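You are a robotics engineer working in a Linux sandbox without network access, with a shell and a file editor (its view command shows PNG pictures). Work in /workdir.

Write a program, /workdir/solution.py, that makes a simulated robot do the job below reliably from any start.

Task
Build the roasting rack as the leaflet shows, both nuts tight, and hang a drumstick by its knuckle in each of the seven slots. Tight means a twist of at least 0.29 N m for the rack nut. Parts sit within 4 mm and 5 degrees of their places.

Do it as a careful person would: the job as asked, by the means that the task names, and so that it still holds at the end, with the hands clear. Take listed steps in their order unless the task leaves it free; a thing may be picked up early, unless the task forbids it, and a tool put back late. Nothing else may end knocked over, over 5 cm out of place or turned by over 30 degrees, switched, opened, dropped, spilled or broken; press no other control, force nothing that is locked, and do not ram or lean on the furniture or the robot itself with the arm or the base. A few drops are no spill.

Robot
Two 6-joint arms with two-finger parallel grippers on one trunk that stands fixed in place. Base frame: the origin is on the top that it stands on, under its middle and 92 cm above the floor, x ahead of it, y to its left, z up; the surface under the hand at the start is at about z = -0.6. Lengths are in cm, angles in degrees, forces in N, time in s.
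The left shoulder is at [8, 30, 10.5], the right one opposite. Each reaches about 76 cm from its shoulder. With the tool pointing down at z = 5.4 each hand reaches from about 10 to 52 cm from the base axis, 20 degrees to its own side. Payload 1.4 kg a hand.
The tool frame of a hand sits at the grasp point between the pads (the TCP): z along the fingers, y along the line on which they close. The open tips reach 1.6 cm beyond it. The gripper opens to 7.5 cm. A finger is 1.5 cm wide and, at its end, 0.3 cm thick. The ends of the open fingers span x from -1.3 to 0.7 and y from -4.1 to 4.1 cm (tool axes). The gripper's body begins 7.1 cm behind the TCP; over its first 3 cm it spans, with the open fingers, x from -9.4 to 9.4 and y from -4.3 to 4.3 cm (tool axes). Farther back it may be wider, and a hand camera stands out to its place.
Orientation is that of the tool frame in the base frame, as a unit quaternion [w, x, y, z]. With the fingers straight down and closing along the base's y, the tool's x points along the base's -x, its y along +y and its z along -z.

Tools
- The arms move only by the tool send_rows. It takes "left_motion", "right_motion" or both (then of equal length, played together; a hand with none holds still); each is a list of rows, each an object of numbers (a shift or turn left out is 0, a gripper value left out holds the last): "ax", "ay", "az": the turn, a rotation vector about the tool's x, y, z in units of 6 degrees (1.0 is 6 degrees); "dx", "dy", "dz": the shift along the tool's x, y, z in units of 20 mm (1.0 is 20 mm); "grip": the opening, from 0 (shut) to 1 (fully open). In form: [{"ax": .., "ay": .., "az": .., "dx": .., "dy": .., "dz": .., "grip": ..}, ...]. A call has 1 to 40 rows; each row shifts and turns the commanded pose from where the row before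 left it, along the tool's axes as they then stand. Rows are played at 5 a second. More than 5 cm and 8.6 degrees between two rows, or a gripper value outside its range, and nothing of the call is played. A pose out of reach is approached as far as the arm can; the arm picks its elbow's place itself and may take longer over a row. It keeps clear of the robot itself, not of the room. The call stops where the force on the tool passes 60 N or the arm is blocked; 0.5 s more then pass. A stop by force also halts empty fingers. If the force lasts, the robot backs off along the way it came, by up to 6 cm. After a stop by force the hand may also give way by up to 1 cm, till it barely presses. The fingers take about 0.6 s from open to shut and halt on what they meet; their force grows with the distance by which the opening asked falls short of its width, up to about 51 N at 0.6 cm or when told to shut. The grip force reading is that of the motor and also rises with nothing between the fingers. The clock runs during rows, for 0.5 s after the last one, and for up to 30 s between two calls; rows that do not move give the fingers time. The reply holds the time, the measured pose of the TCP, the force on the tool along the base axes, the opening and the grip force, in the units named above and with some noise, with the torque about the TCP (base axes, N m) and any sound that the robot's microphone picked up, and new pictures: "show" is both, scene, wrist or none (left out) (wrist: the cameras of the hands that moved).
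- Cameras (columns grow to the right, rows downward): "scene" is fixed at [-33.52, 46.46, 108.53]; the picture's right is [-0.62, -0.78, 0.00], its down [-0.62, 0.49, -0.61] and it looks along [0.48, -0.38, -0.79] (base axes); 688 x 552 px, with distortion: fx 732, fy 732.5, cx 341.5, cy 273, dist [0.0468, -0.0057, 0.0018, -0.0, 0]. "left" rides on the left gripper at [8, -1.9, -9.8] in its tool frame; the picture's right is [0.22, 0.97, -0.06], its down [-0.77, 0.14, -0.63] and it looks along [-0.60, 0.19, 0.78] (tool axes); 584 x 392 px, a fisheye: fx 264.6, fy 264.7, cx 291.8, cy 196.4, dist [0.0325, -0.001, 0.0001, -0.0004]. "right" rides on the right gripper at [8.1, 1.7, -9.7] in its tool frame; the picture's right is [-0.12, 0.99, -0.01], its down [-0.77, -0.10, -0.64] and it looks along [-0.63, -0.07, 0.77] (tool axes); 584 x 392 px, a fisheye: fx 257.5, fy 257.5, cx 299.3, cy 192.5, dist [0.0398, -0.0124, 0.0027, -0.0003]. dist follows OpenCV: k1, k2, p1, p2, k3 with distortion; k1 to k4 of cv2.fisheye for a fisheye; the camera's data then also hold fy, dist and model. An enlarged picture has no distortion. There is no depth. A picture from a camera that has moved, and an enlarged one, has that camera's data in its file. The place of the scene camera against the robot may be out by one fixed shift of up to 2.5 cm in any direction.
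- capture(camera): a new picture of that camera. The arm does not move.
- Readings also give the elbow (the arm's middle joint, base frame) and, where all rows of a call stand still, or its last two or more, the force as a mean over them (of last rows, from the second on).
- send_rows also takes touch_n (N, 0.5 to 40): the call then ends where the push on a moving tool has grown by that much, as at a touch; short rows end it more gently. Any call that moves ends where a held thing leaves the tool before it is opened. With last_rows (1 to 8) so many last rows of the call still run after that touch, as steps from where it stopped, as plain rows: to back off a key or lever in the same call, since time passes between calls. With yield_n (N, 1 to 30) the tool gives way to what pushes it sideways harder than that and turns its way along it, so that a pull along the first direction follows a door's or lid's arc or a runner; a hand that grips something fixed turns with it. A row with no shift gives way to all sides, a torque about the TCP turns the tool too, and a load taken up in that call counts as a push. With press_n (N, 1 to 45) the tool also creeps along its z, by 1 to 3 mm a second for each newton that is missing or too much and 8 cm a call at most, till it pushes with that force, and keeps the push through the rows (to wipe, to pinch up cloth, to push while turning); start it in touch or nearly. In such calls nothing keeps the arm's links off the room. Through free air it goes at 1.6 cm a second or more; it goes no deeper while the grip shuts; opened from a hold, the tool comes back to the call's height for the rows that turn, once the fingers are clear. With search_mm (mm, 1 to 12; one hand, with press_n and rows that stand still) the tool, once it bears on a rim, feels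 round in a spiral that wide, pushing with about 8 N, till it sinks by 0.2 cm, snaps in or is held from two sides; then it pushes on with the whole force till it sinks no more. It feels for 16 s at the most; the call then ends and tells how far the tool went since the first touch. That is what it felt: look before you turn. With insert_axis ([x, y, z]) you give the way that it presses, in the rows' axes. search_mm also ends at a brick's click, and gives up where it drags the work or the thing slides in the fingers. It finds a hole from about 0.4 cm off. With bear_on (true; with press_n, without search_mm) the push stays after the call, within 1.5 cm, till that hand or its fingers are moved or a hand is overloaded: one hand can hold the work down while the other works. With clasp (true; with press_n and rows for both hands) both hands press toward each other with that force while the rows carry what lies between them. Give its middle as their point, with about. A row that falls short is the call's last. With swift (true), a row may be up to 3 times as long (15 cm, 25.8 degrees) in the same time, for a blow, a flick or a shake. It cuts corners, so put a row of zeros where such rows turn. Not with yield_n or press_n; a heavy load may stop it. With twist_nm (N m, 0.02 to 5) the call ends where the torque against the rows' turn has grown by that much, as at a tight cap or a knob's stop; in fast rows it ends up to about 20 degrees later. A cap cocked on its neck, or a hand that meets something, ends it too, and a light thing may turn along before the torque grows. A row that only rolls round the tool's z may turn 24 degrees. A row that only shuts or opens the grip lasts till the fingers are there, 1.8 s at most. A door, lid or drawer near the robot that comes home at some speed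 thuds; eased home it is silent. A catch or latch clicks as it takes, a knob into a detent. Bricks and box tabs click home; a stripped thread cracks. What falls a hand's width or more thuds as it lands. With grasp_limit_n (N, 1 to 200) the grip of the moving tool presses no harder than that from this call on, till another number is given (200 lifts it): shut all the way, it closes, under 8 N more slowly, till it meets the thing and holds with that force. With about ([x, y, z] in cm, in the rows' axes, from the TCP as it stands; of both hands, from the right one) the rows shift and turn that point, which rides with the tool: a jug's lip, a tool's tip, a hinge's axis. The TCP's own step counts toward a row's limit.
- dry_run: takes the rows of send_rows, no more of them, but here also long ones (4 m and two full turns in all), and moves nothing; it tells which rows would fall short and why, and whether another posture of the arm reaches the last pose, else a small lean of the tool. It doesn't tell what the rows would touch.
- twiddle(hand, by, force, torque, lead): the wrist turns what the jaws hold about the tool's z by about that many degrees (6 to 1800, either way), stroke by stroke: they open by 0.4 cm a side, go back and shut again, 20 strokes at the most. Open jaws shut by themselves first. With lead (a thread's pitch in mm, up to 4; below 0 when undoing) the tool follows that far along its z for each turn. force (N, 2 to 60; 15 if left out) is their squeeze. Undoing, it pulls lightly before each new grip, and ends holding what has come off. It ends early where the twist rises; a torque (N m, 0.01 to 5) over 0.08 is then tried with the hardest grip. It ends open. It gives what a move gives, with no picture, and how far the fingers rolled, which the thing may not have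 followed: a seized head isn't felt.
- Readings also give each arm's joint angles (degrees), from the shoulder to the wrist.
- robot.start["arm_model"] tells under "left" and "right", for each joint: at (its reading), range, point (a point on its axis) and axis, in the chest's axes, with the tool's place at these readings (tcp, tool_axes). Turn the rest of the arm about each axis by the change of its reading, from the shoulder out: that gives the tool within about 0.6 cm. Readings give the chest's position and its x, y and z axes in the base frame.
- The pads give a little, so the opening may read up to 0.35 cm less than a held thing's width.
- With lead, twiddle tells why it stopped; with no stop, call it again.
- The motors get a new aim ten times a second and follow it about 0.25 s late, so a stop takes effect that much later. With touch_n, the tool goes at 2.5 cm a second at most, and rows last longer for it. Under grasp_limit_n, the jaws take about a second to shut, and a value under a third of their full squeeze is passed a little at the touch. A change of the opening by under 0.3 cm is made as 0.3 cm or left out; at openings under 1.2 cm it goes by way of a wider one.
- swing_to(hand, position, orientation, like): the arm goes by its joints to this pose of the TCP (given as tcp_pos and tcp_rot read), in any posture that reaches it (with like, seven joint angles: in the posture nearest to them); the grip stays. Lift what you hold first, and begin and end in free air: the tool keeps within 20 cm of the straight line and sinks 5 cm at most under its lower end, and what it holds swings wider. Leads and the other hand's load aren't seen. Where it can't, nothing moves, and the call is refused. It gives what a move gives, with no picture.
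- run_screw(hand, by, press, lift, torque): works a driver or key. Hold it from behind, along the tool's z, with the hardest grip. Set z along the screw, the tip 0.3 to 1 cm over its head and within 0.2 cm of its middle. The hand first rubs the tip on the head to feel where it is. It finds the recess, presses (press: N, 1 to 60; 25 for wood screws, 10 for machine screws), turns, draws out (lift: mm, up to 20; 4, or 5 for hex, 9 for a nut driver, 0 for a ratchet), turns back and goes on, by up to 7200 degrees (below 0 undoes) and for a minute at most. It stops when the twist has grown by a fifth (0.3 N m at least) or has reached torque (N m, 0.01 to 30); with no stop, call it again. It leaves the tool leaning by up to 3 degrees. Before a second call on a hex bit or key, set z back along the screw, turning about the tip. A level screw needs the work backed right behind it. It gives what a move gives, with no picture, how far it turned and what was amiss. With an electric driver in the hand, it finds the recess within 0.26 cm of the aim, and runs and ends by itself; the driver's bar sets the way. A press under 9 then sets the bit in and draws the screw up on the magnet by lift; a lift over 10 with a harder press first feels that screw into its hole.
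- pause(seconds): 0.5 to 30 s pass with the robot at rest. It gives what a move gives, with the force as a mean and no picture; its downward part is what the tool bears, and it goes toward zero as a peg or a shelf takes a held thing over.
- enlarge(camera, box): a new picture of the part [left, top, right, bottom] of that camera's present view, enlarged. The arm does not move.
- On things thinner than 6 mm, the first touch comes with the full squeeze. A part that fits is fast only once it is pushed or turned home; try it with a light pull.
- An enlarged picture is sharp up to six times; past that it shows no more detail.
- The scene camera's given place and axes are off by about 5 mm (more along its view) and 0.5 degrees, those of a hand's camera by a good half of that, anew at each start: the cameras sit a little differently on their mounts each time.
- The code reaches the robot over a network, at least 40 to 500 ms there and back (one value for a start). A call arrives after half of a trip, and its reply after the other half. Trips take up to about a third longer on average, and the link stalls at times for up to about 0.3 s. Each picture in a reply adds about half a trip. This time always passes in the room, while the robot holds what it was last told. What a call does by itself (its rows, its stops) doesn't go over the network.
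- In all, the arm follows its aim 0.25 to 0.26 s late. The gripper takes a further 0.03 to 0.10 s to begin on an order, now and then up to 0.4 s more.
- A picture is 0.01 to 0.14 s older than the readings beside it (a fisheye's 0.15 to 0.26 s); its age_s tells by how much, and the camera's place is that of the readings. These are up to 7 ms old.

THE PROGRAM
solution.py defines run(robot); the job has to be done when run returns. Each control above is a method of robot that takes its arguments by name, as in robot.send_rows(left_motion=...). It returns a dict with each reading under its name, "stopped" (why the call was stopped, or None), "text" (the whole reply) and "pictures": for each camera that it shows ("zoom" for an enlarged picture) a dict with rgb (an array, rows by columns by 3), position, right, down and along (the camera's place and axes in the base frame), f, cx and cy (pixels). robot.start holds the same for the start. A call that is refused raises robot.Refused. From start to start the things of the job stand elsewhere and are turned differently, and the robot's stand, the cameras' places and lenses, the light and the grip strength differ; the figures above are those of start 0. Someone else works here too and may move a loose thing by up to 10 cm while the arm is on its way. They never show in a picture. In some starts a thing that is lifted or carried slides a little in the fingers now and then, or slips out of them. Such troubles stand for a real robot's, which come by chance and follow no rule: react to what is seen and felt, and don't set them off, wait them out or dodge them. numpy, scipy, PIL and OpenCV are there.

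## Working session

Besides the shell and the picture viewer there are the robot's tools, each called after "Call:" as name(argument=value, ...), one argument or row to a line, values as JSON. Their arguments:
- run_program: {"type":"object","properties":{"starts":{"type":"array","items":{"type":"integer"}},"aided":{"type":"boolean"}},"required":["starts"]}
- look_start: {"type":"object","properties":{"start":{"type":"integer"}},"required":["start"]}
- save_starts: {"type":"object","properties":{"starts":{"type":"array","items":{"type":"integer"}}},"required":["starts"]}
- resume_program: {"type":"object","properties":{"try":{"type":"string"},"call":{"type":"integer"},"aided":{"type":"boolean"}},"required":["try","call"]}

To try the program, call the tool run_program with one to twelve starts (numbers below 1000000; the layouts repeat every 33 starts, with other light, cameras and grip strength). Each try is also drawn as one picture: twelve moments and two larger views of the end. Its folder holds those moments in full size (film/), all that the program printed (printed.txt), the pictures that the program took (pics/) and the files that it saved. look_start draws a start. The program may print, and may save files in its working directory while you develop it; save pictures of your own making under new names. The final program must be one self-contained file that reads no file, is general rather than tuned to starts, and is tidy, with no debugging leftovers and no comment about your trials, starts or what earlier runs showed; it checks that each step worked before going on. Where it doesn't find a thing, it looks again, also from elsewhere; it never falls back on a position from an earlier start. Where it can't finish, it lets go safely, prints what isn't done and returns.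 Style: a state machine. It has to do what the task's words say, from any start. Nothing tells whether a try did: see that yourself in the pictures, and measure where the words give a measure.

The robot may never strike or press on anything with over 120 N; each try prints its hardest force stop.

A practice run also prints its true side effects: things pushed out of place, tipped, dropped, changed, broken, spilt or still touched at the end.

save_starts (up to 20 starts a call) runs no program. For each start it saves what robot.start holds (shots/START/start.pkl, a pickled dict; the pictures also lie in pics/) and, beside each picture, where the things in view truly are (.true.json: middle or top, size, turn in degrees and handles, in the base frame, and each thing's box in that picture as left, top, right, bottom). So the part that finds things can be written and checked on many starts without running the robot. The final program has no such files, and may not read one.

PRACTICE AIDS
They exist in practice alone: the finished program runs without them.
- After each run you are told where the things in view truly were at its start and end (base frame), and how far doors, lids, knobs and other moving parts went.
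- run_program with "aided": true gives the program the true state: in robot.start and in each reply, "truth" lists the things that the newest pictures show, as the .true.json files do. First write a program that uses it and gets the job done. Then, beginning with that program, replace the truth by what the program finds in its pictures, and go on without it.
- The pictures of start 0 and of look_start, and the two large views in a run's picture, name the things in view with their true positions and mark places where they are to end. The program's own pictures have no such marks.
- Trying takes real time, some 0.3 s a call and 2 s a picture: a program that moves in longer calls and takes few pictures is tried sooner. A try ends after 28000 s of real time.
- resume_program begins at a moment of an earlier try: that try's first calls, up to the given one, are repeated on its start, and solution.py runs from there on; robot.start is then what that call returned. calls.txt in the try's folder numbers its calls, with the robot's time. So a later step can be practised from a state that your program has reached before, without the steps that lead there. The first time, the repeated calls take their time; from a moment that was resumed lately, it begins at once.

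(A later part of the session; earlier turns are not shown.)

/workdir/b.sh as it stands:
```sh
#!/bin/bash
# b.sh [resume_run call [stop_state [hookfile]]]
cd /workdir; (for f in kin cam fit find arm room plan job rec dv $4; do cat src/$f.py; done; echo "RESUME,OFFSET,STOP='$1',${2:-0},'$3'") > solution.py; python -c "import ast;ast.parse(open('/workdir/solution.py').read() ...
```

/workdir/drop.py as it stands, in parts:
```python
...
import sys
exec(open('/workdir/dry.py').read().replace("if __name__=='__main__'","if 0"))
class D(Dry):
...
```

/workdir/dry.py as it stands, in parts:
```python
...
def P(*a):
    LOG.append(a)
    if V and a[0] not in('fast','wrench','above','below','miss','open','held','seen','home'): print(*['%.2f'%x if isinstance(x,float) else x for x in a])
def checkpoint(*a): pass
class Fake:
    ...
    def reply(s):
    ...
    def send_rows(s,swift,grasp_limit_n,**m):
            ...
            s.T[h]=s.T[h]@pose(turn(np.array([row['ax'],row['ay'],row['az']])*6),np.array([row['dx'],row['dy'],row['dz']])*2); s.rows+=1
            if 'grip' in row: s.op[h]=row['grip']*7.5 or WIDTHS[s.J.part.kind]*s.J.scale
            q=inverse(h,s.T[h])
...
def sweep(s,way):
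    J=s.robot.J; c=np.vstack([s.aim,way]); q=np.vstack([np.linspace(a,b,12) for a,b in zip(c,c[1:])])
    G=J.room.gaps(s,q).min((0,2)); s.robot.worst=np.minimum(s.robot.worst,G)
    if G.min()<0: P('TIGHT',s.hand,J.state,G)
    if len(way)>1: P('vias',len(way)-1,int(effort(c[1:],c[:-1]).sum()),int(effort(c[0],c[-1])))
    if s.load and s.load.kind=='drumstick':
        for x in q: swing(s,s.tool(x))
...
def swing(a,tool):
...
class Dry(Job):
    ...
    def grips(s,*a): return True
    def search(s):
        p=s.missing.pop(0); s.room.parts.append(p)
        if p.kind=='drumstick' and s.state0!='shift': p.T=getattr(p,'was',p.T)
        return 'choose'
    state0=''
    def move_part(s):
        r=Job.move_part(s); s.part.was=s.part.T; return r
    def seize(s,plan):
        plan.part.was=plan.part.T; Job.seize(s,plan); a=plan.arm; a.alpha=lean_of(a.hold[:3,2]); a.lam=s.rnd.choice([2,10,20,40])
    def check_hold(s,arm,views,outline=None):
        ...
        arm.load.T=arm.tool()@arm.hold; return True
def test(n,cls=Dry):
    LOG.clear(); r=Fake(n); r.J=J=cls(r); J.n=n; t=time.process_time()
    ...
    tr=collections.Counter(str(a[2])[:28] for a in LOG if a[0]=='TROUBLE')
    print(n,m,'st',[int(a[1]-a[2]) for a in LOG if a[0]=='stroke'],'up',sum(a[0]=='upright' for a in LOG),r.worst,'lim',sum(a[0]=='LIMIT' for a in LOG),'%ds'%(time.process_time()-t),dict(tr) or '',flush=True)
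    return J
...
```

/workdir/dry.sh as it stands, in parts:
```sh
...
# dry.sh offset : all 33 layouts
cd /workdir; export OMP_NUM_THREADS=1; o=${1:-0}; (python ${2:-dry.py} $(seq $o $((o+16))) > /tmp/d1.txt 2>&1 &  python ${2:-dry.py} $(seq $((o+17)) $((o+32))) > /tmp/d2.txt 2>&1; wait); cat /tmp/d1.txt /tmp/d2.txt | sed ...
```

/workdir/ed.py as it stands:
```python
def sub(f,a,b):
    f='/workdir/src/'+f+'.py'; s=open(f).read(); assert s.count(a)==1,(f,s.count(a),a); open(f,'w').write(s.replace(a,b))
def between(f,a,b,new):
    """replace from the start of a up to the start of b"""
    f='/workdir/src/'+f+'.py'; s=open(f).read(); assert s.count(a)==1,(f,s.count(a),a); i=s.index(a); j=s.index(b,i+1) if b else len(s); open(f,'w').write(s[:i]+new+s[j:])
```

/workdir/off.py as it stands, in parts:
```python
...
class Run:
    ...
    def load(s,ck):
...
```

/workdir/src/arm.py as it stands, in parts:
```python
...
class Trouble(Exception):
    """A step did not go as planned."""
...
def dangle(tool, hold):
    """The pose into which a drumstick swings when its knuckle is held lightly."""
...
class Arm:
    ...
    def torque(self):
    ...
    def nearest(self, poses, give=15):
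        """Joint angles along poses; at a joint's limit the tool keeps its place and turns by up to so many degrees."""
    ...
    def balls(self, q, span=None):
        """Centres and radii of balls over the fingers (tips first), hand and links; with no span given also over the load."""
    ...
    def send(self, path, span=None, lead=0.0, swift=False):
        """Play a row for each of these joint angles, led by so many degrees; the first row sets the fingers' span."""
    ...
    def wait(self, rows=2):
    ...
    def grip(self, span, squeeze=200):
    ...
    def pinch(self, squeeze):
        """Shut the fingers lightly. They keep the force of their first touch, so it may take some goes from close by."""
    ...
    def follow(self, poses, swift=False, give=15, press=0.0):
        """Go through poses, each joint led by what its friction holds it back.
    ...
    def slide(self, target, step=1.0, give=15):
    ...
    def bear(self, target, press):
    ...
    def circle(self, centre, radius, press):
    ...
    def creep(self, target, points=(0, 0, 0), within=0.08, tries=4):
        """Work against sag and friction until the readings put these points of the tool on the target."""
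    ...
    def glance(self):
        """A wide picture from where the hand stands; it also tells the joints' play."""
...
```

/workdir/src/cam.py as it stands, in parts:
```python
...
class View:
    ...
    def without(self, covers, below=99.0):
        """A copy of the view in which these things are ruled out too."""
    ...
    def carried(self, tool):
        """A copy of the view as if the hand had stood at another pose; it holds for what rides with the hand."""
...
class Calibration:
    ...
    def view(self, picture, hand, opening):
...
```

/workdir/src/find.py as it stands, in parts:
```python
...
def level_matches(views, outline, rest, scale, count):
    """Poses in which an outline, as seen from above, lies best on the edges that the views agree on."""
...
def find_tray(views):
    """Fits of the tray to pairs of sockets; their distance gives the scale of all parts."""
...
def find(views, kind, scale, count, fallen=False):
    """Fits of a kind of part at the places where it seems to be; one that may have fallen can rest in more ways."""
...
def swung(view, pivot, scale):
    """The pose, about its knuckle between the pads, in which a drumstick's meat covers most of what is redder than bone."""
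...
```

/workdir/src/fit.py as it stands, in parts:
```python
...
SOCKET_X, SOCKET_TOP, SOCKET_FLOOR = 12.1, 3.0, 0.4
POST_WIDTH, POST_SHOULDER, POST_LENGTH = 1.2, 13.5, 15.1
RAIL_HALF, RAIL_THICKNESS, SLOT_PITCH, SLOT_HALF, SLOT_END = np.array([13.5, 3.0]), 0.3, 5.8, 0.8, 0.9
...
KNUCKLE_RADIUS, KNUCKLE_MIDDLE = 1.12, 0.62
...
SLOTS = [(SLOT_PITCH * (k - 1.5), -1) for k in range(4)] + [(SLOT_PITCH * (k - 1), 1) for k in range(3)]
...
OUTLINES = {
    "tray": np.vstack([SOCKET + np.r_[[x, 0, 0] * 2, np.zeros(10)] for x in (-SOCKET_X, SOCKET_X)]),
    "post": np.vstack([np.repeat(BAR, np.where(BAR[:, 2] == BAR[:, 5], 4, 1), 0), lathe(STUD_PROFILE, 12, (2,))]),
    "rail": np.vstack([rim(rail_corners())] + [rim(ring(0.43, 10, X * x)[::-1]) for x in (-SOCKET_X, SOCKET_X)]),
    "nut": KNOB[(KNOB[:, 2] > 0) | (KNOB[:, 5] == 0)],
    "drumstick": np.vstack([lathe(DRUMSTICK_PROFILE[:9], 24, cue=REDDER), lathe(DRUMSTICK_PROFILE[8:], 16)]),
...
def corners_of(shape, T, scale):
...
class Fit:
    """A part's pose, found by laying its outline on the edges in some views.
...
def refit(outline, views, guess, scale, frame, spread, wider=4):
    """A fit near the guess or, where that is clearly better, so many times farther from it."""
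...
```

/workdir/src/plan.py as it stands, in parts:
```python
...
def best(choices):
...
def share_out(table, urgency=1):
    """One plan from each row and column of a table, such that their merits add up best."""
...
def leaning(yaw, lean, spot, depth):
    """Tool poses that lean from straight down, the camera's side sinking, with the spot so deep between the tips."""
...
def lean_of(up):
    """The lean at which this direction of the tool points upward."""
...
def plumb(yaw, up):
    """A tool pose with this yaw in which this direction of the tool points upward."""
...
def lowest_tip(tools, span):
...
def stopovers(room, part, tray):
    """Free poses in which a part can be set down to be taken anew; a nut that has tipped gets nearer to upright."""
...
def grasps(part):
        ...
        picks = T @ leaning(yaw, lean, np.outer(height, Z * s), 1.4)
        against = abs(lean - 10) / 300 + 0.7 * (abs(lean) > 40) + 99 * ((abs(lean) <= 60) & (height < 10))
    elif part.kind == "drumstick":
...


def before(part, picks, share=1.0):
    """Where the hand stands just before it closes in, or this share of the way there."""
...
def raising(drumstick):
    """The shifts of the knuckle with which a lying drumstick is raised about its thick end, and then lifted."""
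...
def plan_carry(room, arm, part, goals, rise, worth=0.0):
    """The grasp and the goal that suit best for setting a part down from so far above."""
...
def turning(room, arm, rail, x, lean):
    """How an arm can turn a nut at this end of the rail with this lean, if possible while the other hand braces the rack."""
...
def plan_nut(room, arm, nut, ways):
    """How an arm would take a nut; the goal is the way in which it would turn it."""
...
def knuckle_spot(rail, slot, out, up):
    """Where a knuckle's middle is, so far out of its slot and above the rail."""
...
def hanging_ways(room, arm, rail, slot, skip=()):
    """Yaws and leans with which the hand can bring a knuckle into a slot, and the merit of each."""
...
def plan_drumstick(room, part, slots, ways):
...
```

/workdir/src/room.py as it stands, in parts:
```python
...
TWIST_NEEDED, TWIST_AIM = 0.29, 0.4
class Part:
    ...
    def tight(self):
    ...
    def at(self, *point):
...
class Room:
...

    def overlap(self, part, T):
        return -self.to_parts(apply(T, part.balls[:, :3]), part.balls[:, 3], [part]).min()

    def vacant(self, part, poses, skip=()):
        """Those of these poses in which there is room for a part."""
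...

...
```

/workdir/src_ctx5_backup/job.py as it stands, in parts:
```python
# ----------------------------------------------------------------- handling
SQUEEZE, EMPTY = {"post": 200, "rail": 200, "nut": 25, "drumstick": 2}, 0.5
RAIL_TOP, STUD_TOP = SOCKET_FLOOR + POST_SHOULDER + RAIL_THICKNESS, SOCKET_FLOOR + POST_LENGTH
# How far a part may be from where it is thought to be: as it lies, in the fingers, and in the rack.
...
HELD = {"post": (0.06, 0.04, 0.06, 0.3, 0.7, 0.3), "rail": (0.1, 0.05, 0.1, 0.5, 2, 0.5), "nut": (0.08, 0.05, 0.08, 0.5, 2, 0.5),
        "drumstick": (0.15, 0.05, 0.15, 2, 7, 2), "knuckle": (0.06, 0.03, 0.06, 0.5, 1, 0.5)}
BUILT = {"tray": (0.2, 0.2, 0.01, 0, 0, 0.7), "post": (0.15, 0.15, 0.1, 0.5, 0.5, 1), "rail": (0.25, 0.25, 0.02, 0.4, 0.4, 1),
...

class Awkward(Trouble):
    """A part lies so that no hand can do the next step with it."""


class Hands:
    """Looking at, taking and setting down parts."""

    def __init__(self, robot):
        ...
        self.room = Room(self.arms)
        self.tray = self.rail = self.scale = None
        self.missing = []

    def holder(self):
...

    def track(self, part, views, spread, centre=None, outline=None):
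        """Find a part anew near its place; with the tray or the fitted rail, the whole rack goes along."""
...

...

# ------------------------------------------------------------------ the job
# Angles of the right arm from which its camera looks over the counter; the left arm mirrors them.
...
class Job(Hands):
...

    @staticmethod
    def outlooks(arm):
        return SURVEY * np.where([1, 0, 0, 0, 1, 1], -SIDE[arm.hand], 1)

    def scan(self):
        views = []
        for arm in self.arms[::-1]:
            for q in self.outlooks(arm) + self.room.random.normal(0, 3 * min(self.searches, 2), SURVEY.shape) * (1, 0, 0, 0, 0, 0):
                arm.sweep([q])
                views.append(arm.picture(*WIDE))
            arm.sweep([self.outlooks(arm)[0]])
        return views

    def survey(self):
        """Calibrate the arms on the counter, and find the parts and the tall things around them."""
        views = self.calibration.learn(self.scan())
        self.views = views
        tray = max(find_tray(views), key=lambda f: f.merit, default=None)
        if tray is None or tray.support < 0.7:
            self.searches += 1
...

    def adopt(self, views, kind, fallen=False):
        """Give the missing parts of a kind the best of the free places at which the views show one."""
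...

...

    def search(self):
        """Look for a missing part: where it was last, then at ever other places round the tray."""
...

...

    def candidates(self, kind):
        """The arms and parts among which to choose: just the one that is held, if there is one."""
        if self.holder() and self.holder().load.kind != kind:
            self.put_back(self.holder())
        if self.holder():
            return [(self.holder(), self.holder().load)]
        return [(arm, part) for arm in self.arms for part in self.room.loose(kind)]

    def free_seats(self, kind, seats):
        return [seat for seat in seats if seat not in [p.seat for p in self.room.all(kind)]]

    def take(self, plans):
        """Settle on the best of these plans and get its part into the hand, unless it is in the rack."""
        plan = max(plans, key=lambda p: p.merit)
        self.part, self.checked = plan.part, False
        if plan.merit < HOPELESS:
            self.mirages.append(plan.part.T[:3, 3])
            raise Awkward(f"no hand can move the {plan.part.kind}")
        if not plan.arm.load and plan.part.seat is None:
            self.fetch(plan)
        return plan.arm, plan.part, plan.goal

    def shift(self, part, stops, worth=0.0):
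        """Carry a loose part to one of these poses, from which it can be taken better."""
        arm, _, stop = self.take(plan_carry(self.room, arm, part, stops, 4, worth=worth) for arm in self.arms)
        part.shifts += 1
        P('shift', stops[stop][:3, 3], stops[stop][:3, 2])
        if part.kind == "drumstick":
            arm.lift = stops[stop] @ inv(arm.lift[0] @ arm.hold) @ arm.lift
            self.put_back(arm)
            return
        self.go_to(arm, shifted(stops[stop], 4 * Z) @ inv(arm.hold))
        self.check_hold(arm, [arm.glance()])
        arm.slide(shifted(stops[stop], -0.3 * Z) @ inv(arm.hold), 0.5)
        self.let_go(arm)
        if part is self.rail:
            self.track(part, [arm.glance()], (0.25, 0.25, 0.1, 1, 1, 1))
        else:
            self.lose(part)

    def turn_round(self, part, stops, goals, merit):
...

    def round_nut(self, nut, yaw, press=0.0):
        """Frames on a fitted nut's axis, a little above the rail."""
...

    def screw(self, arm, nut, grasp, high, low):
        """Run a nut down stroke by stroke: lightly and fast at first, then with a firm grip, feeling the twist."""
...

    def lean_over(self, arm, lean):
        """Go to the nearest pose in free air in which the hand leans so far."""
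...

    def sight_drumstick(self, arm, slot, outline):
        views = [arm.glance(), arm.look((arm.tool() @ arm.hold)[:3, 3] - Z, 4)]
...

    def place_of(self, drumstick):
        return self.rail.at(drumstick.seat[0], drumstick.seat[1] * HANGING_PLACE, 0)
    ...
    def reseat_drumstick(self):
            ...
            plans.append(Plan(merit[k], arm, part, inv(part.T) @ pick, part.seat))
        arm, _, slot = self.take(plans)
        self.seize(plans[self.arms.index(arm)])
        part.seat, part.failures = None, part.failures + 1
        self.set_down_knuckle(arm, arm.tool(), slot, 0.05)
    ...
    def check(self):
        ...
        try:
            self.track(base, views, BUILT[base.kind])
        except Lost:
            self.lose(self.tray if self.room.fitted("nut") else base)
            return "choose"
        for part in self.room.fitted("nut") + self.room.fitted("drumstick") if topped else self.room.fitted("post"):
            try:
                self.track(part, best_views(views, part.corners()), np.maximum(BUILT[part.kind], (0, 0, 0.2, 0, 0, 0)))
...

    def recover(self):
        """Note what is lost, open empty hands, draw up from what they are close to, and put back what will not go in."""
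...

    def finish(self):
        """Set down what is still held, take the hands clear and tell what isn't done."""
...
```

```bash
cd /workdir && cat > /tmp/e.py <<'E'
from ed import *
sub('plan','0.7 * (abs(lean) > 40)','1.2 * (abs(lean) > 40)')
sub('job','"nut": 25, "drumstick": 2}, 0.5','"nut": 25, "knuckle": 2, "drumstick": 4}, 0.5')
sub('job','"drumstick": (0.15, 0.05, 0.15, 2, 7, 2)','"drumstick": (0.2, 0.05, 0.2, 3, 6, 0)')
between('job','class Awkward','class Hands','')
sub('job','''        self.tray = self.rail = self.scale = None
        self.missing = []
''','''        self.tray = self.rail = self.scale = None
''')
between('job','    def track(self, part, views','# ------------------------------------------------------------------ the job','''    def track(self, part, views, spread, centre=None, shape=None, guess=None):
        """Find a part anew near its place; with the tray or the fitted rail, the whole rack goes along."""
        guess = part.T if guess is None else guess
        frame = pose(p=corners_of(part.shape(), guess, self.scale).mean(0) if centre is None else centre)
        if part is self.rail:
            covers = [p.corners() for p in self.room.fitted("nut") + self.room.fitted("drumstick")]
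            views = [view.without(covers) for view in views]
        fit = refit(OUTLINES[shape or part.shape()], views, guess, self.scale, frame, spread)
        if fit.support < 0.6:
            raise Lost(part)
        if part.seat == 0:
            level = [pose(turn(Z, heading(T[:3, 0])), T[:3, 3] * (1, 1, 0)) for T in (fit.T, part.T)]
            self.move_rack(level[0] @ inv(level[1]))
        part.T = fit.T

    def grips(self, arm):
        """Whether the fingers stand as far apart as what they should hold is wide."""
        return -0.35 < arm.opening - WIDTHS[arm.by] * self.scale < 0.3

    def check_hold(self, arm, views):
        """Find the hand's load anew in its pictures; a knuckle, which may show poorly, keeps its last place if need be."""
        tool, knuckle = arm.tool(), arm.by == "knuckle"
        fit = refit(OUTLINES[arm.by], [view.carried(tool) for view in views], tool @ (arm.hold if knuckle else arm.grasped),
                    self.scale, tool @ pose(p=0.7 * Z), HELD[arm.by], (5, 1, 5, 1, 5, 1))
        if not self.grips(arm) or fit.support <= 0.45 and not knuckle:
            raise Trouble(f"the {arm.by} is not in the fingers as it should be")
        if fit.support > 0.45:
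            arm.hold = inv(tool) @ fit.T

    def check_swing(self, arm, views):
        """Find how a drumstick hangs from its knuckle; tells whether it shows well."""
        if not self.grips(arm):
            raise Trouble("the knuckle is not in the fingers as it should be")
        hung = [corners_of("drumstick", p.T, self.scale * np.array([1.1, 1.1, 1])) for p in self.room.fitted("drumstick")]
        tool, views = arm.tool(), [view.without([self.rail.corners(), *hung], self.rail.T[2, 3]) for view in views]
        T = swung(views[0], tool @ pose(p=(-0.1, 0, 0.75)), self.scale)
        pivot = T @ pose(p=KNUCKLE_MIDDLE * self.scale * Z)
        for _ in range(2):
            fit = Fit(OUTLINES["drumstick"], views, T, self.scale, pivot, HELD["drumstick"])
            T = fit.T
        show(fit, fit.guess)
        arm.hold = inv(tool) @ (T if fit.support > 0.4 else dangle(tool, arm.grasped))
        return fit.support > 0.4

    def past_load(self, arm, views):
        """The views without what the hand's load hides in them."""
        return [view.without([corners_of(arm.load.kind, view.tool @ arm.hold, self.scale)]) for view in views]

    def seize(self, plan, by):
        """Look at the part from close by and take hold of it; the pads centre it and draw it square."""
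        arm, part, spread = plan.arm, plan.part, LYING[plan.part.kind]
        P('fetch', by, part.T[:3, 3], arm.hand, float(plan.merit), 'z', (part.T @ plan.grasp)[:3, 2])
        arm.grip(SPANS[by] * self.scale)
        self.go_to(arm, before(part, part.T @ plan.grasp))
        expected = part.points()
        self.track(part, [arm.look(part.corners(), 3)], spread)
        if norm(part.points() - expected).max() > 1.2:
            raise Trouble(f"the {part.kind} has moved")
        if part.kind == "rail":
            arm.slide(shifted(part.T @ plan.grasp, 1.7 * Z))
            self.track(part, [arm.glance()], spread)
            arm.creep(shifted(part.T @ plan.grasp, 1.7 * Z))
        elif norm(part.points() - expected).max() > 0.4:
            arm.slide(before(part, part.T @ plan.grasp))
        arm.slide(part.T @ plan.grasp, 0.7)
        arm.creep(part.T @ plan.grasp)
        P('miss', (inv(part.T @ plan.grasp) @ arm.tool())[:3, 3], arm.force, 'sag', arm.sag)
        if part.kind == "drumstick":
            arm.pinch(SQUEEZE[by])
        else:
            arm.grip(0, SQUEEZE[by])
        P('open', arm.opening - WIDTHS[by] * self.scale, arm.grip_force)
        off, arm.by = inv(arm.tool()) @ part.T @ plan.grasp, by
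        arm.hold = arm.grasped = pose(turn(turn_of(off) * Y), off[:3, 3] * (1, 0, 1)) @ inv(plan.grasp)
        if not self.grips(arm):
            raise Trouble(f"the fingers have missed the {by}")
        arm.load, arm.lift = part, arm.tool()[None]

    def fetch(self, plan, by):
        self.seize(plan, by)
        arm, part = plan.arm, plan.part
        part.home, arm.lift = part.T, shifted(arm.tool(), raising(part) if by == "knuckle" else np.outer(np.arange(0, 4.3, 0.6), Z))
        arm.follow(arm.lift[1:], give=60)

    def let_go(self, arm, place):
        """Take the push off, open the fingers and draw back from the load, which should then rest at this place."""
        part, part.T = arm.load, place
        arm.send([arm.q])
        arm.grip((3.6 if arm.by == "knuckle" else SPANS[arm.by]) * self.scale, 5 if part.kind == "drumstick" else 200)
        arm.load = None
        arm.slide(before(part, arm.tool()), 0.7, give=40)

    def put_back(self, arm):
        self.go_to(arm, arm.lift[-1])
        arm.follow(arm.lift[::-1], give=60)
        self.let_go(arm, arm.load.home)

    def lose(self, part):
        if part in self.room.parts:
            self.room.parts.remove(part)
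            self.room.missing.append(part)
            part.seat, part.turns, part.twists = 0 if part is self.tray else None, 0, []

    def enter(self, arm, meeting, measure, lookouts, points, press):
        """Press these points of the load on a rim and feel round till they sink in.

        meeting() is the load's pose on the rim, and the lookouts are poses in its frame; measure(views) finds the rim anew."""
        def aim(height):
            return shifted(meeting(), height * Z) @ inv(arm.hold)

        def misses():
            return apply(arm.tool() @ arm.hold, points) - apply(meeting(), points)

        def sight():
            return [arm.glance(), arm.look([apply(T, points) for T in (meeting(), arm.tool() @ arm.hold)], 3)]

        for _ in range(4):
            views = []
            for lookout in lookouts:
                self.go_to(arm, meeting() @ lookout @ inv(arm.hold))
                views += sight()
            self.check_hold(arm, views)
            measure(self.past_load(arm, views))
            arm.slide(aim(0.6), 0.4)
            for _ in range(3):
                arm.creep(aim(0.4), apply(arm.hold, points), 0.06)
                measure(self.past_load(arm, sight()))
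                P('above', misses().ravel(), 'sag', arm.sag)
                if norm(misses()[:, :2]).max() < 0.1:
                    break
            arm.bear(aim(-0.2), press - 0.2)
            for radius in (0, 0.25, 0.4, 0.55, 0.7):
                if radius:
                    arm.circle(aim(-0.2), radius, press - 0.2)
                P('circled' if radius else 'below', misses().ravel(), arm.force)
                if misses()[:, 2].mean() < -0.45 * press:
                    arm.follow([aim(-press)] * 2)
                    P('pushed', misses().ravel(), arm.force)
                if misses()[:, 2].max() < -0.55 * press:
                    return
            arm.grasped = shifted(arm.grasped, -max(misses()[:, 2].min() + 0.1, 0) * arm.tool()[2, :3])
            arm.slide(aim(2), 0.5, give=40)
        raise Trouble(f"the {arm.load.kind} does not go in")


''')
s=open('/workdir/src/job.py').read().replace('self.missing','self.room.missing'); open('/workdir/src/job.py','w').write(s)
between('job','    def adopt(','    def search(','''    def adopt(self, views, kind, strayed=False):
        """Give the missing parts of a kind the best of the free places at which the views show one."""
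        def credit(fit):
            place = fit.T[:3, 3]
            doubt = 0.1 * sum(norm(place - mirage) < 1.5 for mirage in self.mirages)
            if kind in ("post", "nut"):
                doubt += 0.006 * max(min(norm(place[:2] - part.T[:2, 3]) for part in wanted) - 15, 0)
            return fit.merit - doubt - (strayed and self.room.to_surroundings(place[None], 0)[0] < 0.3)

        wanted = [p for p in self.room.missing if p.kind == kind]
        if kind == "tray":
            fits = [f for f in find_tray(views) if abs(f.scale / self.scale - 1) < 0.015 and norm((f.T - self.tray.T)[:3, 3]) < 12]
        else:
            fits = find(views, kind, self.scale, COUNTS[kind] + 5, strayed)
        for fit in sorted(fits, key=credit, reverse=True): P('cand', kind, fit.T[:3, 3], fit.T[:3, 2], float(fit.merit), fit.support, float(credit(fit)))
        for fit in sorted([f for f in fits if f.support > 0.55 and credit(f) > 0.25], key=credit, reverse=True):
            if wanted and (kind == "tray" or self.room.overlap(wanted[0], fit.T, [self.tray] * (fit.support > 0.8)) < 0.45):
                part = wanted.pop(0)
                if kind == "tray":
                    self.move_rack(fit.T @ inv(part.T))
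                part.T = fit.T
                self.room.missing.remove(part)
                self.room.parts.append(part)
                P('adopt', kind, fit.T[:3, 3], fit.T[:3, 2], float(fit.merit), fit.support)
        self.room.fence()

''')
between('room','    def overlap(','    def vacant','''    def overlap(self, part, T, skip):
        return -self.to_parts(apply(T, part.balls[:, :3]), part.balls[:, 3], [part, *skip]).min()

''')
between('job','    def candidates(','    def round_nut(','''    def candidates(self, kind):
        """The arms and the parts among which to choose: just the one that is held, if there is one."""
        if self.holder() and self.holder().load.kind != kind:
            self.put_back(self.holder())
        return ([self.holder()], [self.holder().load]) if self.holder() else (self.arms, self.room.loose(kind))

    def free_seats(self, kind, seats):
        return [seat for seat in seats if seat not in [p.seat for p in self.room.all(kind)]]

    def take(self, plan, by):
        """Settle on a plan and get its part into the hand, unless it is in the rack."""
        self.part, self.checked = plan.part, False
        if plan.merit < HOPELESS:
            self.mirages.append(plan.part.T[:3, 3])
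            raise Trouble(f"no hand can move the {plan.part.kind}")
        if not plan.arm.load and plan.part.seat is None:
            self.fetch(plan, by)
        return plan.arm, plan.part, plan.goal

    def ease(self, plan, replan, enough):
        """Where a plan's merit is not enough, carry its part to where replan() does better; tells whether it did."""
        part, start, onward = plan.part, plan.part.T, []
        if plan.merit > enough or self.holder() or part.seat is not None or part.shifts > 3:
            return False
        stops = stopovers(self.room, part, self.tray)
        for part.T in stops:
            onward.append(replan().merit)
        part.T, better = start, np.greater(onward, plan.merit + 0.25)
        if not better.any():
            return False
        worth = (np.minimum(onward, enough + 0.6) - 0.03 * norm((stops - self.tray.T)[:, :2, 3]))[better]
        carry = best(plan_carry(self.room, arm, part, stops[better], 4, worth - worth.max()) for arm in self.arms)
        P('ease', part.kind, float(plan.merit), float(max(onward)), float(carry.merit), carry.goal[:3, 3], carry.goal[:3, 2])
        if carry.merit < max(plan.merit, HOPELESS):
            return False
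        arm, _, stop = self.take(carry, part.kind)
        part.shifts += 1
        self.go_to(arm, shifted(stop, 4 * Z) @ inv(arm.hold))
        self.check_hold(arm, [arm.glance()])
        arm.slide(shifted(stop, -0.3 * Z) @ inv(arm.hold), 0.5)
        self.let_go(arm, stop)
        return True

    # Building the rack
    def stand_post(self):
        tray, depth, (arms, posts) = self.tray, SOCKET_TOP - SOCKET_FLOOR, self.candidates("post")

        def plan_for(post, x):
            goals = tray.at(x, 0, SOCKET_FLOOR) @ pose(turn(Z, range(0, 360, 90)))
            return best(plan_carry(self.room, arm, post, goals, 5) for arm in arms)

        plan = best(share_out([[plan_for(post, x) for x in self.free_seats("post", ENDS)] for post in posts]))
        seat = inv(tray.T) @ plan.goal
        end = math.copysign(SOCKET_X, seat[0, 3])
        if self.ease(plan, lambda: plan_for(plan.part, end), -0.3):
            return "choose"
        arm, post, _ = self.take(plan, "post")

        def over_floor(height):
            return shifted(tray.T @ seat, height * self.scale * Z)

        def short():
            return (arm.tool() @ arm.hold - over_floor(0))[2, 3]

        self.enter(arm, lambda: over_floor(depth), lambda views: self.track(tray, views, BUILT["tray"], over_floor(depth)[:3, 3]),
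                   pose(p=np.outer((4.5, 2.5), Z)), [(0, 0, 0)], 1.1)
        arm.slide(over_floor(-1.1) @ inv(arm.hold), 0.4)
        if short() > 0.3:
            arm.circle(over_floor(short() - 0.2) @ inv(arm.hold), 0.3, 1.1)
            arm.slide(over_floor(-1.1) @ inv(arm.hold), 0.4)
        P('home', (inv(over_floor(0)) @ arm.tool() @ arm.hold)[:3, 3], arm.force)
        left = short()
        if left > depth / 2:
            raise Trouble("the post does not go home")
        post.seat = end
        self.let_go(arm, over_floor(0))
        self.track(post, [arm.look(post.points())], BUILT["post"], post.T[:3, 3])
        return "check" if left > 0.35 else "choose"

    def lay_rail(self):
        """Lay the rail on the studs with its four slots to the front, if need be by way of a rest across the tray."""
        tray, holes, (arms, _) = self.tray, np.outer(ENDS, X * self.scale), self.candidates("rail")

        def plan_anew():
            return best(plan_carry(self.room, arm, self.rail, tray.at(0, 0, RAIL_TOP)[None], 3.5) for arm in arms)

        plan = plan_anew()
        if self.ease(plan, plan_anew, 0.1):
            return "choose"
        arm, rail, _ = self.take(plan, "rail")
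        self.enter(arm, lambda: tray.at(0, 0, STUD_TOP + RAIL_THICKNESS), lambda views: self.track(tray, views, BUILT["tray"], shape="frame"),
                   [pose(p=2 * Z)], holes, 0.9)
        arm.slide(tray.at(0, 0, RAIL_TOP - 0.5) @ inv(arm.hold), 0.3)
        P('home', (apply(arm.tool() @ arm.hold, holes) - apply(tray.at(0, 0, RAIL_TOP), holes)).ravel(), arm.force)
        self.let_go(arm, tray.at(0, 0, RAIL_TOP))
        self.track(rail, [arm.look(rail.points())], (0.2, 0.2, 0.1, 1, 1, 1))
        P('rail', (inv(tray.T) @ rail.T)[:3, 3] / self.scale, turn_of(inv(tray.T) @ rail.T))
        if norm(apply(rail.T, holes) - apply(tray.at(0, 0, RAIL_TOP), holes)).max() > 0.7:
            raise Trouble("the rail is not on both studs")
        rail.seat, rail.T = 0, tray.at(0, 0, RAIL_TOP)
        return "choose"

    def fit_nut(self):
        """Set a nut on its stud, or go on with one that is not tight yet, and turn it till it resists."""
        begun = [nut for nut in self.room.fitted("nut") if not nut.tight()]
        arms, loose = self.candidates("nut")
        end = begun[0].seat if begun else self.free_seats("nut", ENDS)[0]
        ways = {arm: [turning(self.room, arm, self.rail, end, lean) for lean in range(5, 36, 5)] for arm in arms}

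        def plan_for(nuts):
            return best(plan_nut(self.room, arm, nut, ways[arm]) for arm in arms for nut in nuts)

        plan = plan_for(begun[:1] or loose)
        if self.ease(plan, lambda: plan_for([plan.part]), 0):
            return "choose"
        arm, nut, (_, grasp, high, low, brace) = self.take(plan, "nut")
        P('stroke', high, low, grasp[0, 2], None if brace is None else brace[:3, 2:].T.ravel())
        helper, (high, low) = self.room.other(arm), heading(self.rail.T[:3, 0]) + (high, low)
        if arm.load:
            self.start_nut(arm, next(p for p in self.room.all("post") if p.seat == end), high, low)
        else:
            arm.by = "nut"
            arm.grip(SPANS["nut"] * self.scale)
            self.go_to(arm, before(nut, self.round_nut(nut, low) @ grasp))
            self.track(nut, [arm.glance(), arm.look(nut.points(), 3)], BUILT["nut"])
            arm.slide(self.round_nut(nut, low) @ grasp, 0.7)
        braced = brace is not None and self.brace(helper, self.rail.T @ brace)
        self.screw(arm, nut, grasp, high, low, (1.0 if braced else 2.6) + 0.5 * min(len(nut.twists), 2))
        arm.grip(SPANS["nut"] * self.scale)
        if braced:
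            helper.slide(shifted(helper.tool(), 3 * Z), 0.7, give=40)
            self.park(helper)
        arm.slide(before(nut, arm.tool()), give=40)
        if len(nut.twists) > 9 and not nut.tight():
            raise Trouble("the nut does not get tight")
        return "check"

    def start_nut(self, arm, post, high, low):
        """Measure the stud from two sides, set the nut on it and give it a first turn."""
        nut = arm.load
        arm.hold = arm.grasped = arm.grasped @ pose(turn(Z, heading(inv(arm.grasped)[:3, 1]) - 90))

        def on_stud(yaw, height=0.0):
            return pose(turn(Z, yaw), post.at(0, 0, POST_LENGTH)[:3, 3] + height * Z)

        def measure(views):
            if (arm.tool() @ arm.hold - on_stud(0))[2, 3] > 1.2:
                self.track(self.rail, views, BUILT["rail"], on_stud(0)[:3, 3])
                post.T = self.rail.at(post.seat, 0, SOCKET_FLOOR - RAIL_TOP)
                self.track(post, views[1::2], (0.12, 0.12, 0.05, 0, 0, 0), shape="stud")
                self.track(post, views[-1:], (0.1, 0.1, 0.01, 0, 0, 0), shape="stud")

        self.enter(arm, lambda: on_stud(high), measure, pose(turn(Z, (max(low - high, -90), 0)), 1.9 * Z), [(0, 0, 0)], 0.8)
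        arm.follow(on_stud(np.linspace(high, low, 20), -0.9) @ inv(arm.hold))
        nut.seat, nut.T, nut.turns, arm.load = post.seat, on_stud(0, -0.65), (high - low) / 360, None

    def brace(self, helper, spot):
        """Bear on the rack with a hand's fingertips, so that it can't turn with a nut; tells whether there was a way."""
        helper.grip(BRACING_SPAN)
        try:
            way = self.room.route(helper, helper.nearest(shifted(spot, 3 * Z)[None])[0])
        except Trouble:
            P('NO BRACE')
            return False
        helper.sweep(way)
        helper.glance()
        helper.slide(shifted(spot, 0.5 * Z), 0.7)
        helper.creep(shifted(spot, 0.4 * Z), within=0.15)
        helper.bear(spot, 1.5)
        P('braced', (helper.tool() - spot)[:3, 3], helper.force)
        return True

''')
sub('job','RAIL_TOP, STUD_TOP = SOCKET_FLOOR + POST_SHOULDER + RAIL_THICKNESS, SOCKET_FLOOR + POST_LENGTH','ENDS, RAIL_TOP, STUD_TOP = (SOCKET_X, -SOCKET_X), SOCKET_FLOOR + POST_SHOULDER + RAIL_THICKNESS, SOCKET_FLOOR + POST_LENGTH')
between('job','    def screw(','    def lean_over(','''    def screw(self, arm, nut, grasp, high, low, press):
        """Run a nut down stroke by stroke: lightly and fast at first, then with a firm grip, feeling the twist."""
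        yaws = np.linspace(high, low, 2 + int((high - low) / 15))
        for _ in range(int(12 * 360 / (high - low))):
            arm.grip(SPANS["nut"] * self.scale)
            arm.follow(self.round_nut(nut, yaws[-2::-1]) @ grasp, swift=True)
            nut.T[2, 3] = self.rail.at(nut.seat, 0, max(0.6 - SINKING_PER_TURN * nut.turns, 0))[2, 3]
            self.track(nut, [arm.glance(), arm.look(nut.points(), 3)], BUILT["nut"])
            arm.creep(self.round_nut(nut, high) @ grasp, within=0.12)
            firm = nut.turns > FREE_TURNS * self.scale
            arm.grip(0, 200 if firm else 12)
            if not self.grips(arm):
                raise Trouble("the fingers have missed the nut")
            nut.turns += (high - low) / 360
            if not firm:
                arm.follow(self.round_nut(nut, yaws[1:], 0.4) @ grasp, swift=True)
                arm.idle_twists.append(arm.torque[2])
                P('fast', arm.opening, arm.force, arm.torque)
            elif (twist := self.wrench(arm, nut, grasp, high, low, press)) > 0.2:
                return nut.twists.append(twist)
        raise Trouble("the nut does not get tight")

    def wrench(self, arm, nut, grasp, yaw, low, press):
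        """One firm stroke that bears down on the rack; it ends where the twist, which it gives, is enough or grows no more."""
        twists = [0.0, 0.0]
        arm.slide(self.round_nut(nut, yaw, press) @ grasp, 0.5)
        while yaw > low:
            yaw = max(yaw - np.interp(max(twists[-3:]), (0.05, 0.1, 0.3), (24, 10, 3)), low)
            arm.follow([self.round_nut(nut, yaw, press) @ grasp] * 2, swift=True)
            twists.append(arm.torque[2] - np.median(arm.idle_twists[-30:]))
            if max(twists) < 0.06:
                arm.idle_twists.append(arm.torque[2])
            steady = np.convolve(twists, (0.5, 0.5), "valid")
            slipping = twists[-1] < max(twists) - 0.1 or steady[-3:].max() < steady[:-3].max(initial=0) + 0.02
            if steady[-1] > TWIST_AIM or steady.max() > 0.2 and slipping:
                break
        P('wrench', float(nut.turns), np.array(twists[2:]), float(np.median(arm.idle_twists[-30:])), arm.opening, arm.force, self.room.other(arm).hand, arm.reply[self.room.other(arm).hand + '_wrist_force'])
        arm.send([arm.q])
        return steady.max()

    # Hanging the drumsticks
    def hang_drumstick(self):
        """Share the loose drumsticks out among the free slots, and hang one in the first open row."""
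        rail, slots, arm = self.rail, self.free_seats("drumstick", SLOTS), self.holder()
        row = [slot for slot in slots if slot[1] == slots[0][1]]
        ways = {(arm, slot): hanging_ways(self.room, arm, rail, slot) for arm in self.arms for slot in slots}
        if arm:
            slot = max(row, key=lambda slot: ways[arm, slot][2].max())
        else:
            table = [plan_drumstick(self.room, part, slots, ways) for part in self.room.loose("drumstick")]
            plan = best(plan for plan in share_out(table, [1.1 if slot in row else 1 for slot in slots]) if plan.goal in row)
            if self.ease(plan, lambda: plan_drumstick(self.room, plan.part, [plan.goal], ways)[0], -0.1):
                return "choose"
            arm, _, slot = self.take(plan, "knuckle")
        tool, views = self.bring_upright(arm, slot)
        self.track(rail, self.past_load(arm, views), BUILT["rail"], knuckle_spot(rail, slot, 0, 0))
        arm.slide(self.over_slot(arm, tool, slot, *HANGING_WAY[1]), 0.7)
        views = self.sight_knuckle(arm)
        self.check_hold(arm, views)
        self.track(rail, self.past_load(arm, views), BUILT["rail"], knuckle_spot(rail, slot, 0, 0))
        arm.creep(self.over_slot(arm, tool, slot, *HANGING_WAY[1]))
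        lowest = max(-0.05 - lowest_tip(inv(rail.T) @ self.over_slot(arm, tool, slot, 0, 0), arm.opening), 0) / self.scale
        arm.slide(self.over_slot(arm, tool, slot, 0, min(lowest + 0.7, HANGING_WAY[1][1])), 0.4)
        self.set_down_knuckle(arm, tool, slot, lowest)
        return "choose"

    def bring_upright(self, arm, slot):
        """Bring the drumstick before its slot; gives the tool's turn at which it hangs straight, and pictures from there.

        Where it sticks at a slant that the hand can't make up for, the hand leans till the weight turns it between the pads."""
        yaw, lean, merit = hanging_ways(self.room, arm, self.rail, slot)
        lag, reached = 0, None
        for _ in range(9):
            views = self.sight_knuckle(arm)
            clear = self.check_swing(arm, views)
            straight = lean_of(arm.hold[:3, 2])
            lag, amiss = max(lag, abs(straight - lean_of(arm.tool()[2, :3]))), abs(lean - straight)
            k = np.argmax(merit - amiss / 150 - 0.7 * (amiss > 3) + (0.25 if clear else -0.25) * (yaw == reached)
                          + self.room.whim(arm.load, len(merit)) / 3)
            tool = plumb(yaw[k], arm.hold[:3, 2])
            P('upright', float(straight), 'slant', float(straight - lean_of(arm.tool()[2, :3])), 'tilt', float(arm.hold[1, 2]), 'way', float(yaw[k]), lean[k], float(merit[k]), arm.grip_force, apply(arm.hold, KNUCKLE_MIDDLE * self.scale * Z))
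            if amiss[k] > 3:
                self.lean_over(arm, lean[k] + math.copysign(lag, lean[k] - straight))
                lag, reached = 0, None
            elif clear and yaw[k] == reached:
                return tool, views
            else:
                # With the camera on the rail's side, the meat shows only from higher up and farther out.
                hidden = np.clip(-slot[1] * tool[:3, 0] @ self.rail.T[:3, 1], 0, 1)
                arm.squeeze, reached = 5, yaw[k]
                self.go_to(arm, self.over_slot(arm, tool, slot, *HANGING_WAY[0] + hidden * np.array([0.9, 3.1])))
        raise Trouble("the drumstick does not hang straight")

''')
between('job','    def sight_drumstick(','    def place_of','''    @staticmethod
    def sight_knuckle(arm):
        return [arm.glance(), arm.look((arm.tool() @ arm.hold)[:3, 3] - Z, 4)]

    def set_down_knuckle(self, arm, tool, slot, up):
        part, target = arm.load, self.over_slot(arm, tool, slot, 0, up)
        arm.slide(target, 0.3)
        arm.creep(target, within=0.15, tries=2)
        self.check_hold(arm, self.sight_knuckle(arm))
        P('held', arm.opening, float(up), apply(arm.hold, KNUCKLE_MIDDLE * self.scale * Z), 'at', apply(inv(self.rail.T), (arm.tool() @ arm.hold)[:3, 3]) / self.scale - (slot[0], 0, 0))
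        if norm((self.over_slot(arm, arm.tool(), slot, 0, up) - arm.tool())[:3, 3] * (1, 1, 0.6)) > 0.5:
            arm.slide(self.over_slot(arm, tool, slot, *HANGING_WAY[0]), 0.5)
            raise Trouble("the drumstick does not go into its slot")
        part.seat = slot
        self.let_go(arm, self.place_of(part))
        self.track(part, [arm.look(part.T[:3, 3], 4)], BUILT["drumstick"])
        P('hung', slot, apply(inv(self.rail.T), part.T[:3, 3]) / self.scale - (slot[0], 0, 0))

''')
sub('job','''        arm, _, slot = self.take(plans)
        self.seize(plans[self.arms.index(arm)])
''','''        arm, _, slot = self.take(best(plans), "knuckle")
        self.seize(best(plans), "knuckle")
''')
sub('job','''        try:
            self.track(base, views, BUILT[base.kind])
        except Lost:
            self.lose(self.tray if self.room.fitted("nut") else base)
            return "choose"
''','''        if not self.find_rack(base, views):
            self.lose(self.tray if self.room.fitted("nut") else base)
            return "choose"
''')
between('job','    def recover(','    def finish(','''    def find_rack(self, base, views):
        """Find the tray or the fitted rail at its place or, if the rack has slid, anywhere in the views."""
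        def guesses():
            yield base.T
            for T in level_matches(views, OUTLINES[base.kind], pose(p=base.T[2, 3] * Z), self.scale, 1):
                yield T @ pose(turn(Z, 180 * (T[:3, 0] @ base.T[:3, 0] < 0)))

        for guess in guesses():
            with contextlib.suppress(Lost):
                self.track(base, views, BUILT[base.kind], guess=guess)
                return True
        return False

    def recover(self):
        """Note what is lost, open empty hands, draw up from what they are close to, and put back what will not go in."""
        if self.tray is None:
            return "survey" if len(self.troubles) < 3 else "finish"
        lost = getattr(self.troubles[-1], "part", None)
        if lost and lost.seat is None:
            self.mirages.append(lost.T[:3, 3])
            self.lose(lost)
        if self.part:
            self.part.failures += 1
        for arm in self.arms:
            if arm.load:
                arm.wait(4)
                if arm.opening < EMPTY:
                    arm.load.T = arm.tool()
                    self.lose(arm.load)
                    arm.load = None
            if not arm.load and arm.span == 0:
                arm.grip(min(arm.opening + 1.6, FULL_OPENING))
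            lacking = 2 - self.room.clearance(arm, arm.q[None])[0]
            if lacking > 0 and not (arm.load and arm.by == "knuckle"):
                with contextlib.suppress(Trouble):
                    arm.slide(shifted(arm.tool(), max(lacking, 4) * Z), 0.7, give=60)
        arm = self.holder()
        if arm and (arm.load.failures % 3 == 2 or arm.by == "drumstick" or not self.grips(arm)):
            self.put_back(arm)
        elif not arm and self.part and self.part.seat is None and self.part.failures % 3 == 2:
            self.lose(self.part)
        return "check" if lost and lost.seat is not None else "choose"

''')
# dry
s=open('/workdir/dry.py').read()
s=s.replace("WIDTHS[s.J.part.kind]*s.J.scale","WIDTHS[getattr(s.J,'by','nut') if s.J.part.kind=='drumstick' else s.J.part.kind]*s.J.scale")
i=s.index("    def search(s):"); j=s.index("def test(")
s=s[:i]+'''    def search(s):
        s.room.parts.append(s.room.missing.pop(0)); return 'choose'
    def seize(s,plan,by):
        s.by=by; Job.seize(s,plan,by); a=plan.arm; a.alpha=lean_of(a.hold[:3,2]); a.lam=s.rnd.choice([2,10,20,40])
    def check_hold(s,arm,views): pass
    def past_load(s,arm,views): return views
    def check_swing(s,arm,views):
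        swing(arm,arm.tool()); T=leaning(0,arm.alpha,np.zeros(3),0.); arm.hold=inv(T)@dangle(T,arm.grasped); return True
'''+s[j:]
s=s.replace("if s.load and s.load.kind=='drumstick':","if s.load and s.by=='knuckle':").replace("'seen','home')","'seen','home','pushed')")
s=s.replace("[int(a[1]-a[2]) for a in LOG if a[0]=='stroke']","['%d%s'%(a[1]-a[2],'' if a[4] is None else 'b') for a in LOG if a[0]=='stroke'],'NB'*sum(a[0]=='NO BRACE' for a in LOG)")
s=s.replace("G=J.room.gaps(s,q)","G=J.room.gaps(s,q,beside=J.room.other(s).aim[None])")
open('/workdir/dry.py','w').write(s)
E
python /tmp/e.py; sed -i 's/\[pnd\]\[LR\](0\\.\[7-9\]|1\\.\[0-9\])/[pnk][LR](0\\.[7-9]|[12]\\.[0-9])/' dry.sh; cat dry.sh; ./b.sh; python --version; V=1 python dry.py 0 | tail -70
```

```text
#!/bin/bash
# dry.sh offset : all 33 layouts
cd /workdir; export OMP_NUM_THREADS=1; o=${1:-0}; (python ${2:-dry.py} $(seq $o $((o+16))) > /tmp/d1.txt 2>&1 &  python ${2:-dry.py} $(seq $((o+17)) $((o+32))) > /tmp/d2.txt 2>&1; wait); cat /tmp/d1.txt /tmp/d2.txt | sed -E -e 's/  */ /g' -e 's/[pnk][LR](0\.[7-9]|[12]\.[0-9]) //g' -e 's/lim 0 //'
Python 3.13.15
vias 1 54 53
STATE check
STATE choose
STATE hang_drumstick
fetch knuckle [ 28.5 -19.8   2. ] right 1.11 z [-0.  0. -1.]
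upright 9.99 slant 10.00 tilt 0.00 way 19.00 10 0.53 2 [-0.2 -0.   0.6]
vias 4 49 42
upright 9.99 slant 0.00 tilt 0.00 way 19.00 10 0.53 2 [-0.2 -0.   0.6]
hung (8.7, -1) [ 0.  -1.8  0. ]
STATE choose
STATE hang_drumstick
fetch knuckle [32.6 23.2  1.9] left 1.06 z [ 0.  0. -1.]
upright 40.00 slant 40.00 tilt 0.00 way 349.00 40 0.41 2 [-0.2 -0.   0.6]
vias 2 104 75
upright 40.00 slant 0.00 tilt 0.00 way 349.00 40 0.41 2 [-0.2 -0.   0.6]
hung (-8.7, -1) [ 0.  -1.8  0. ]
STATE choose
STATE hang_drumstick
fetch knuckle [ 33.2 -18.6   2. ] right 1.05 z [ 0. -0. -1.]
upright 10.00 slant 10.00 tilt 0.00 way 49.00 10 0.45 2 [-0.2 -0.   0.6]
vias 3 75 47
upright 17.15 slant 7.16 tilt 0.00 way 49.00 15 0.44 2 [-0.2 -0.   0.6]
hung (2.9, -1) [ 0.  -1.8  0. ]
STATE choose
STATE hang_drumstick
fetch knuckle [24.3 33.9  1.9] left 0.53 z [ 0.1 -0.2 -1. ]
upright 8.00 slant -2.00 tilt 0.00 way 319.00 10 0.45 2 [-0.1  0.   0.7]
vias 2 83 59
upright 20.00 slant 12.00 tilt 0.00 way 319.00 20 0.42 2 [-0.1  0.   0.7]
hung (-2.9, -1) [-0.  -1.8  0. ]
STATE choose
STATE hang_drumstick
fetch knuckle [ 40.7 -20.4   2. ] right 1.07 z [ 0. -0. -1.]
vias 1 45 44
upright 20.00 slant 20.00 tilt 0.00 way 4.00 20 0.56 2 [-0.2  0.   0.6]
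upright 18.00 slant -2.00 tilt 0.00 way 4.00 20 0.56 2 [-0.2  0.   0.6]
hung (5.8, 1) [0.  1.9 0. ]
STATE choose
STATE hang_drumstick
ease drumstick -9.55 1.10 0.39 [22.9 27.7  1.9] [-0.7 -0.7 -0.1]
fetch drumstick [18.8 24.5  1.9] left 0.39 z [-0.3 -0.2 -0.9]
vias 1 56 56
STATE choose
STATE hang_drumstick
fetch knuckle [22.9 27.7  1.9] left 0.93 z [ 0.  0. -1.]
upright -2.01 slant -2.00 tilt 0.00 way 349.00 15 0.53 2 [-0.1 -0.   0.6]
upright 15.00 slant -2.00 tilt 0.00 way 349.00 15 0.53 2 [-0.1 -0.   0.6]
upright 15.00 slant 0.00 tilt 0.00 way 349.00 15 0.53 2 [-0.1 -0.   0.6]
hung (0.0, 1) [0.  1.8 0. ]
STATE choose
STATE hang_drumstick
ease drumstick -9.67 1.10 0.78 [ 18.5 -16.8   2. ] [-0.9  0.5 -0.1]
fetch drumstick [ 16.6 -25.7   2. ] right 0.78 z [-0.2  0.1 -1. ]
vias 1 53 53
vias 2 36 28
STATE choose
STATE hang_drumstick
fetch knuckle [ 18.5 -16.8   2. ] right 0.90 z [ 0. -0. -1.]
vias 3 66 52
upright 10.00 slant 10.00 tilt 0.00 way 34.00 20 0.46 2 [-0.2  0.   0.6]
upright 20.00 slant -10.00 tilt 0.00 way 34.00 20 0.46 2 [-0.2  0.   0.6]
vias 4 92 76
upright 20.00 slant 0.00 tilt 0.00 way 34.00 20 0.46 2 [-0.2  0.   0.6]
hung (-5.8, 1) [-0.   1.8  0. ]
STATE choose
STATE check
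STATE choose
STATE finish
Done: the rack is built and loaded.
0 pL1.0 pR1.0 rL0.9 nR2.3 nL2.2 kR1.1 kL1.1 kR1.0 kL0.5 kR1.1 dL0.4 kL0.9 dR0.8 kR0.9 st ['190b', '160b']  up 16 [1.1 0.3 2.7 1.8 1.5] lim 0 20s 
```

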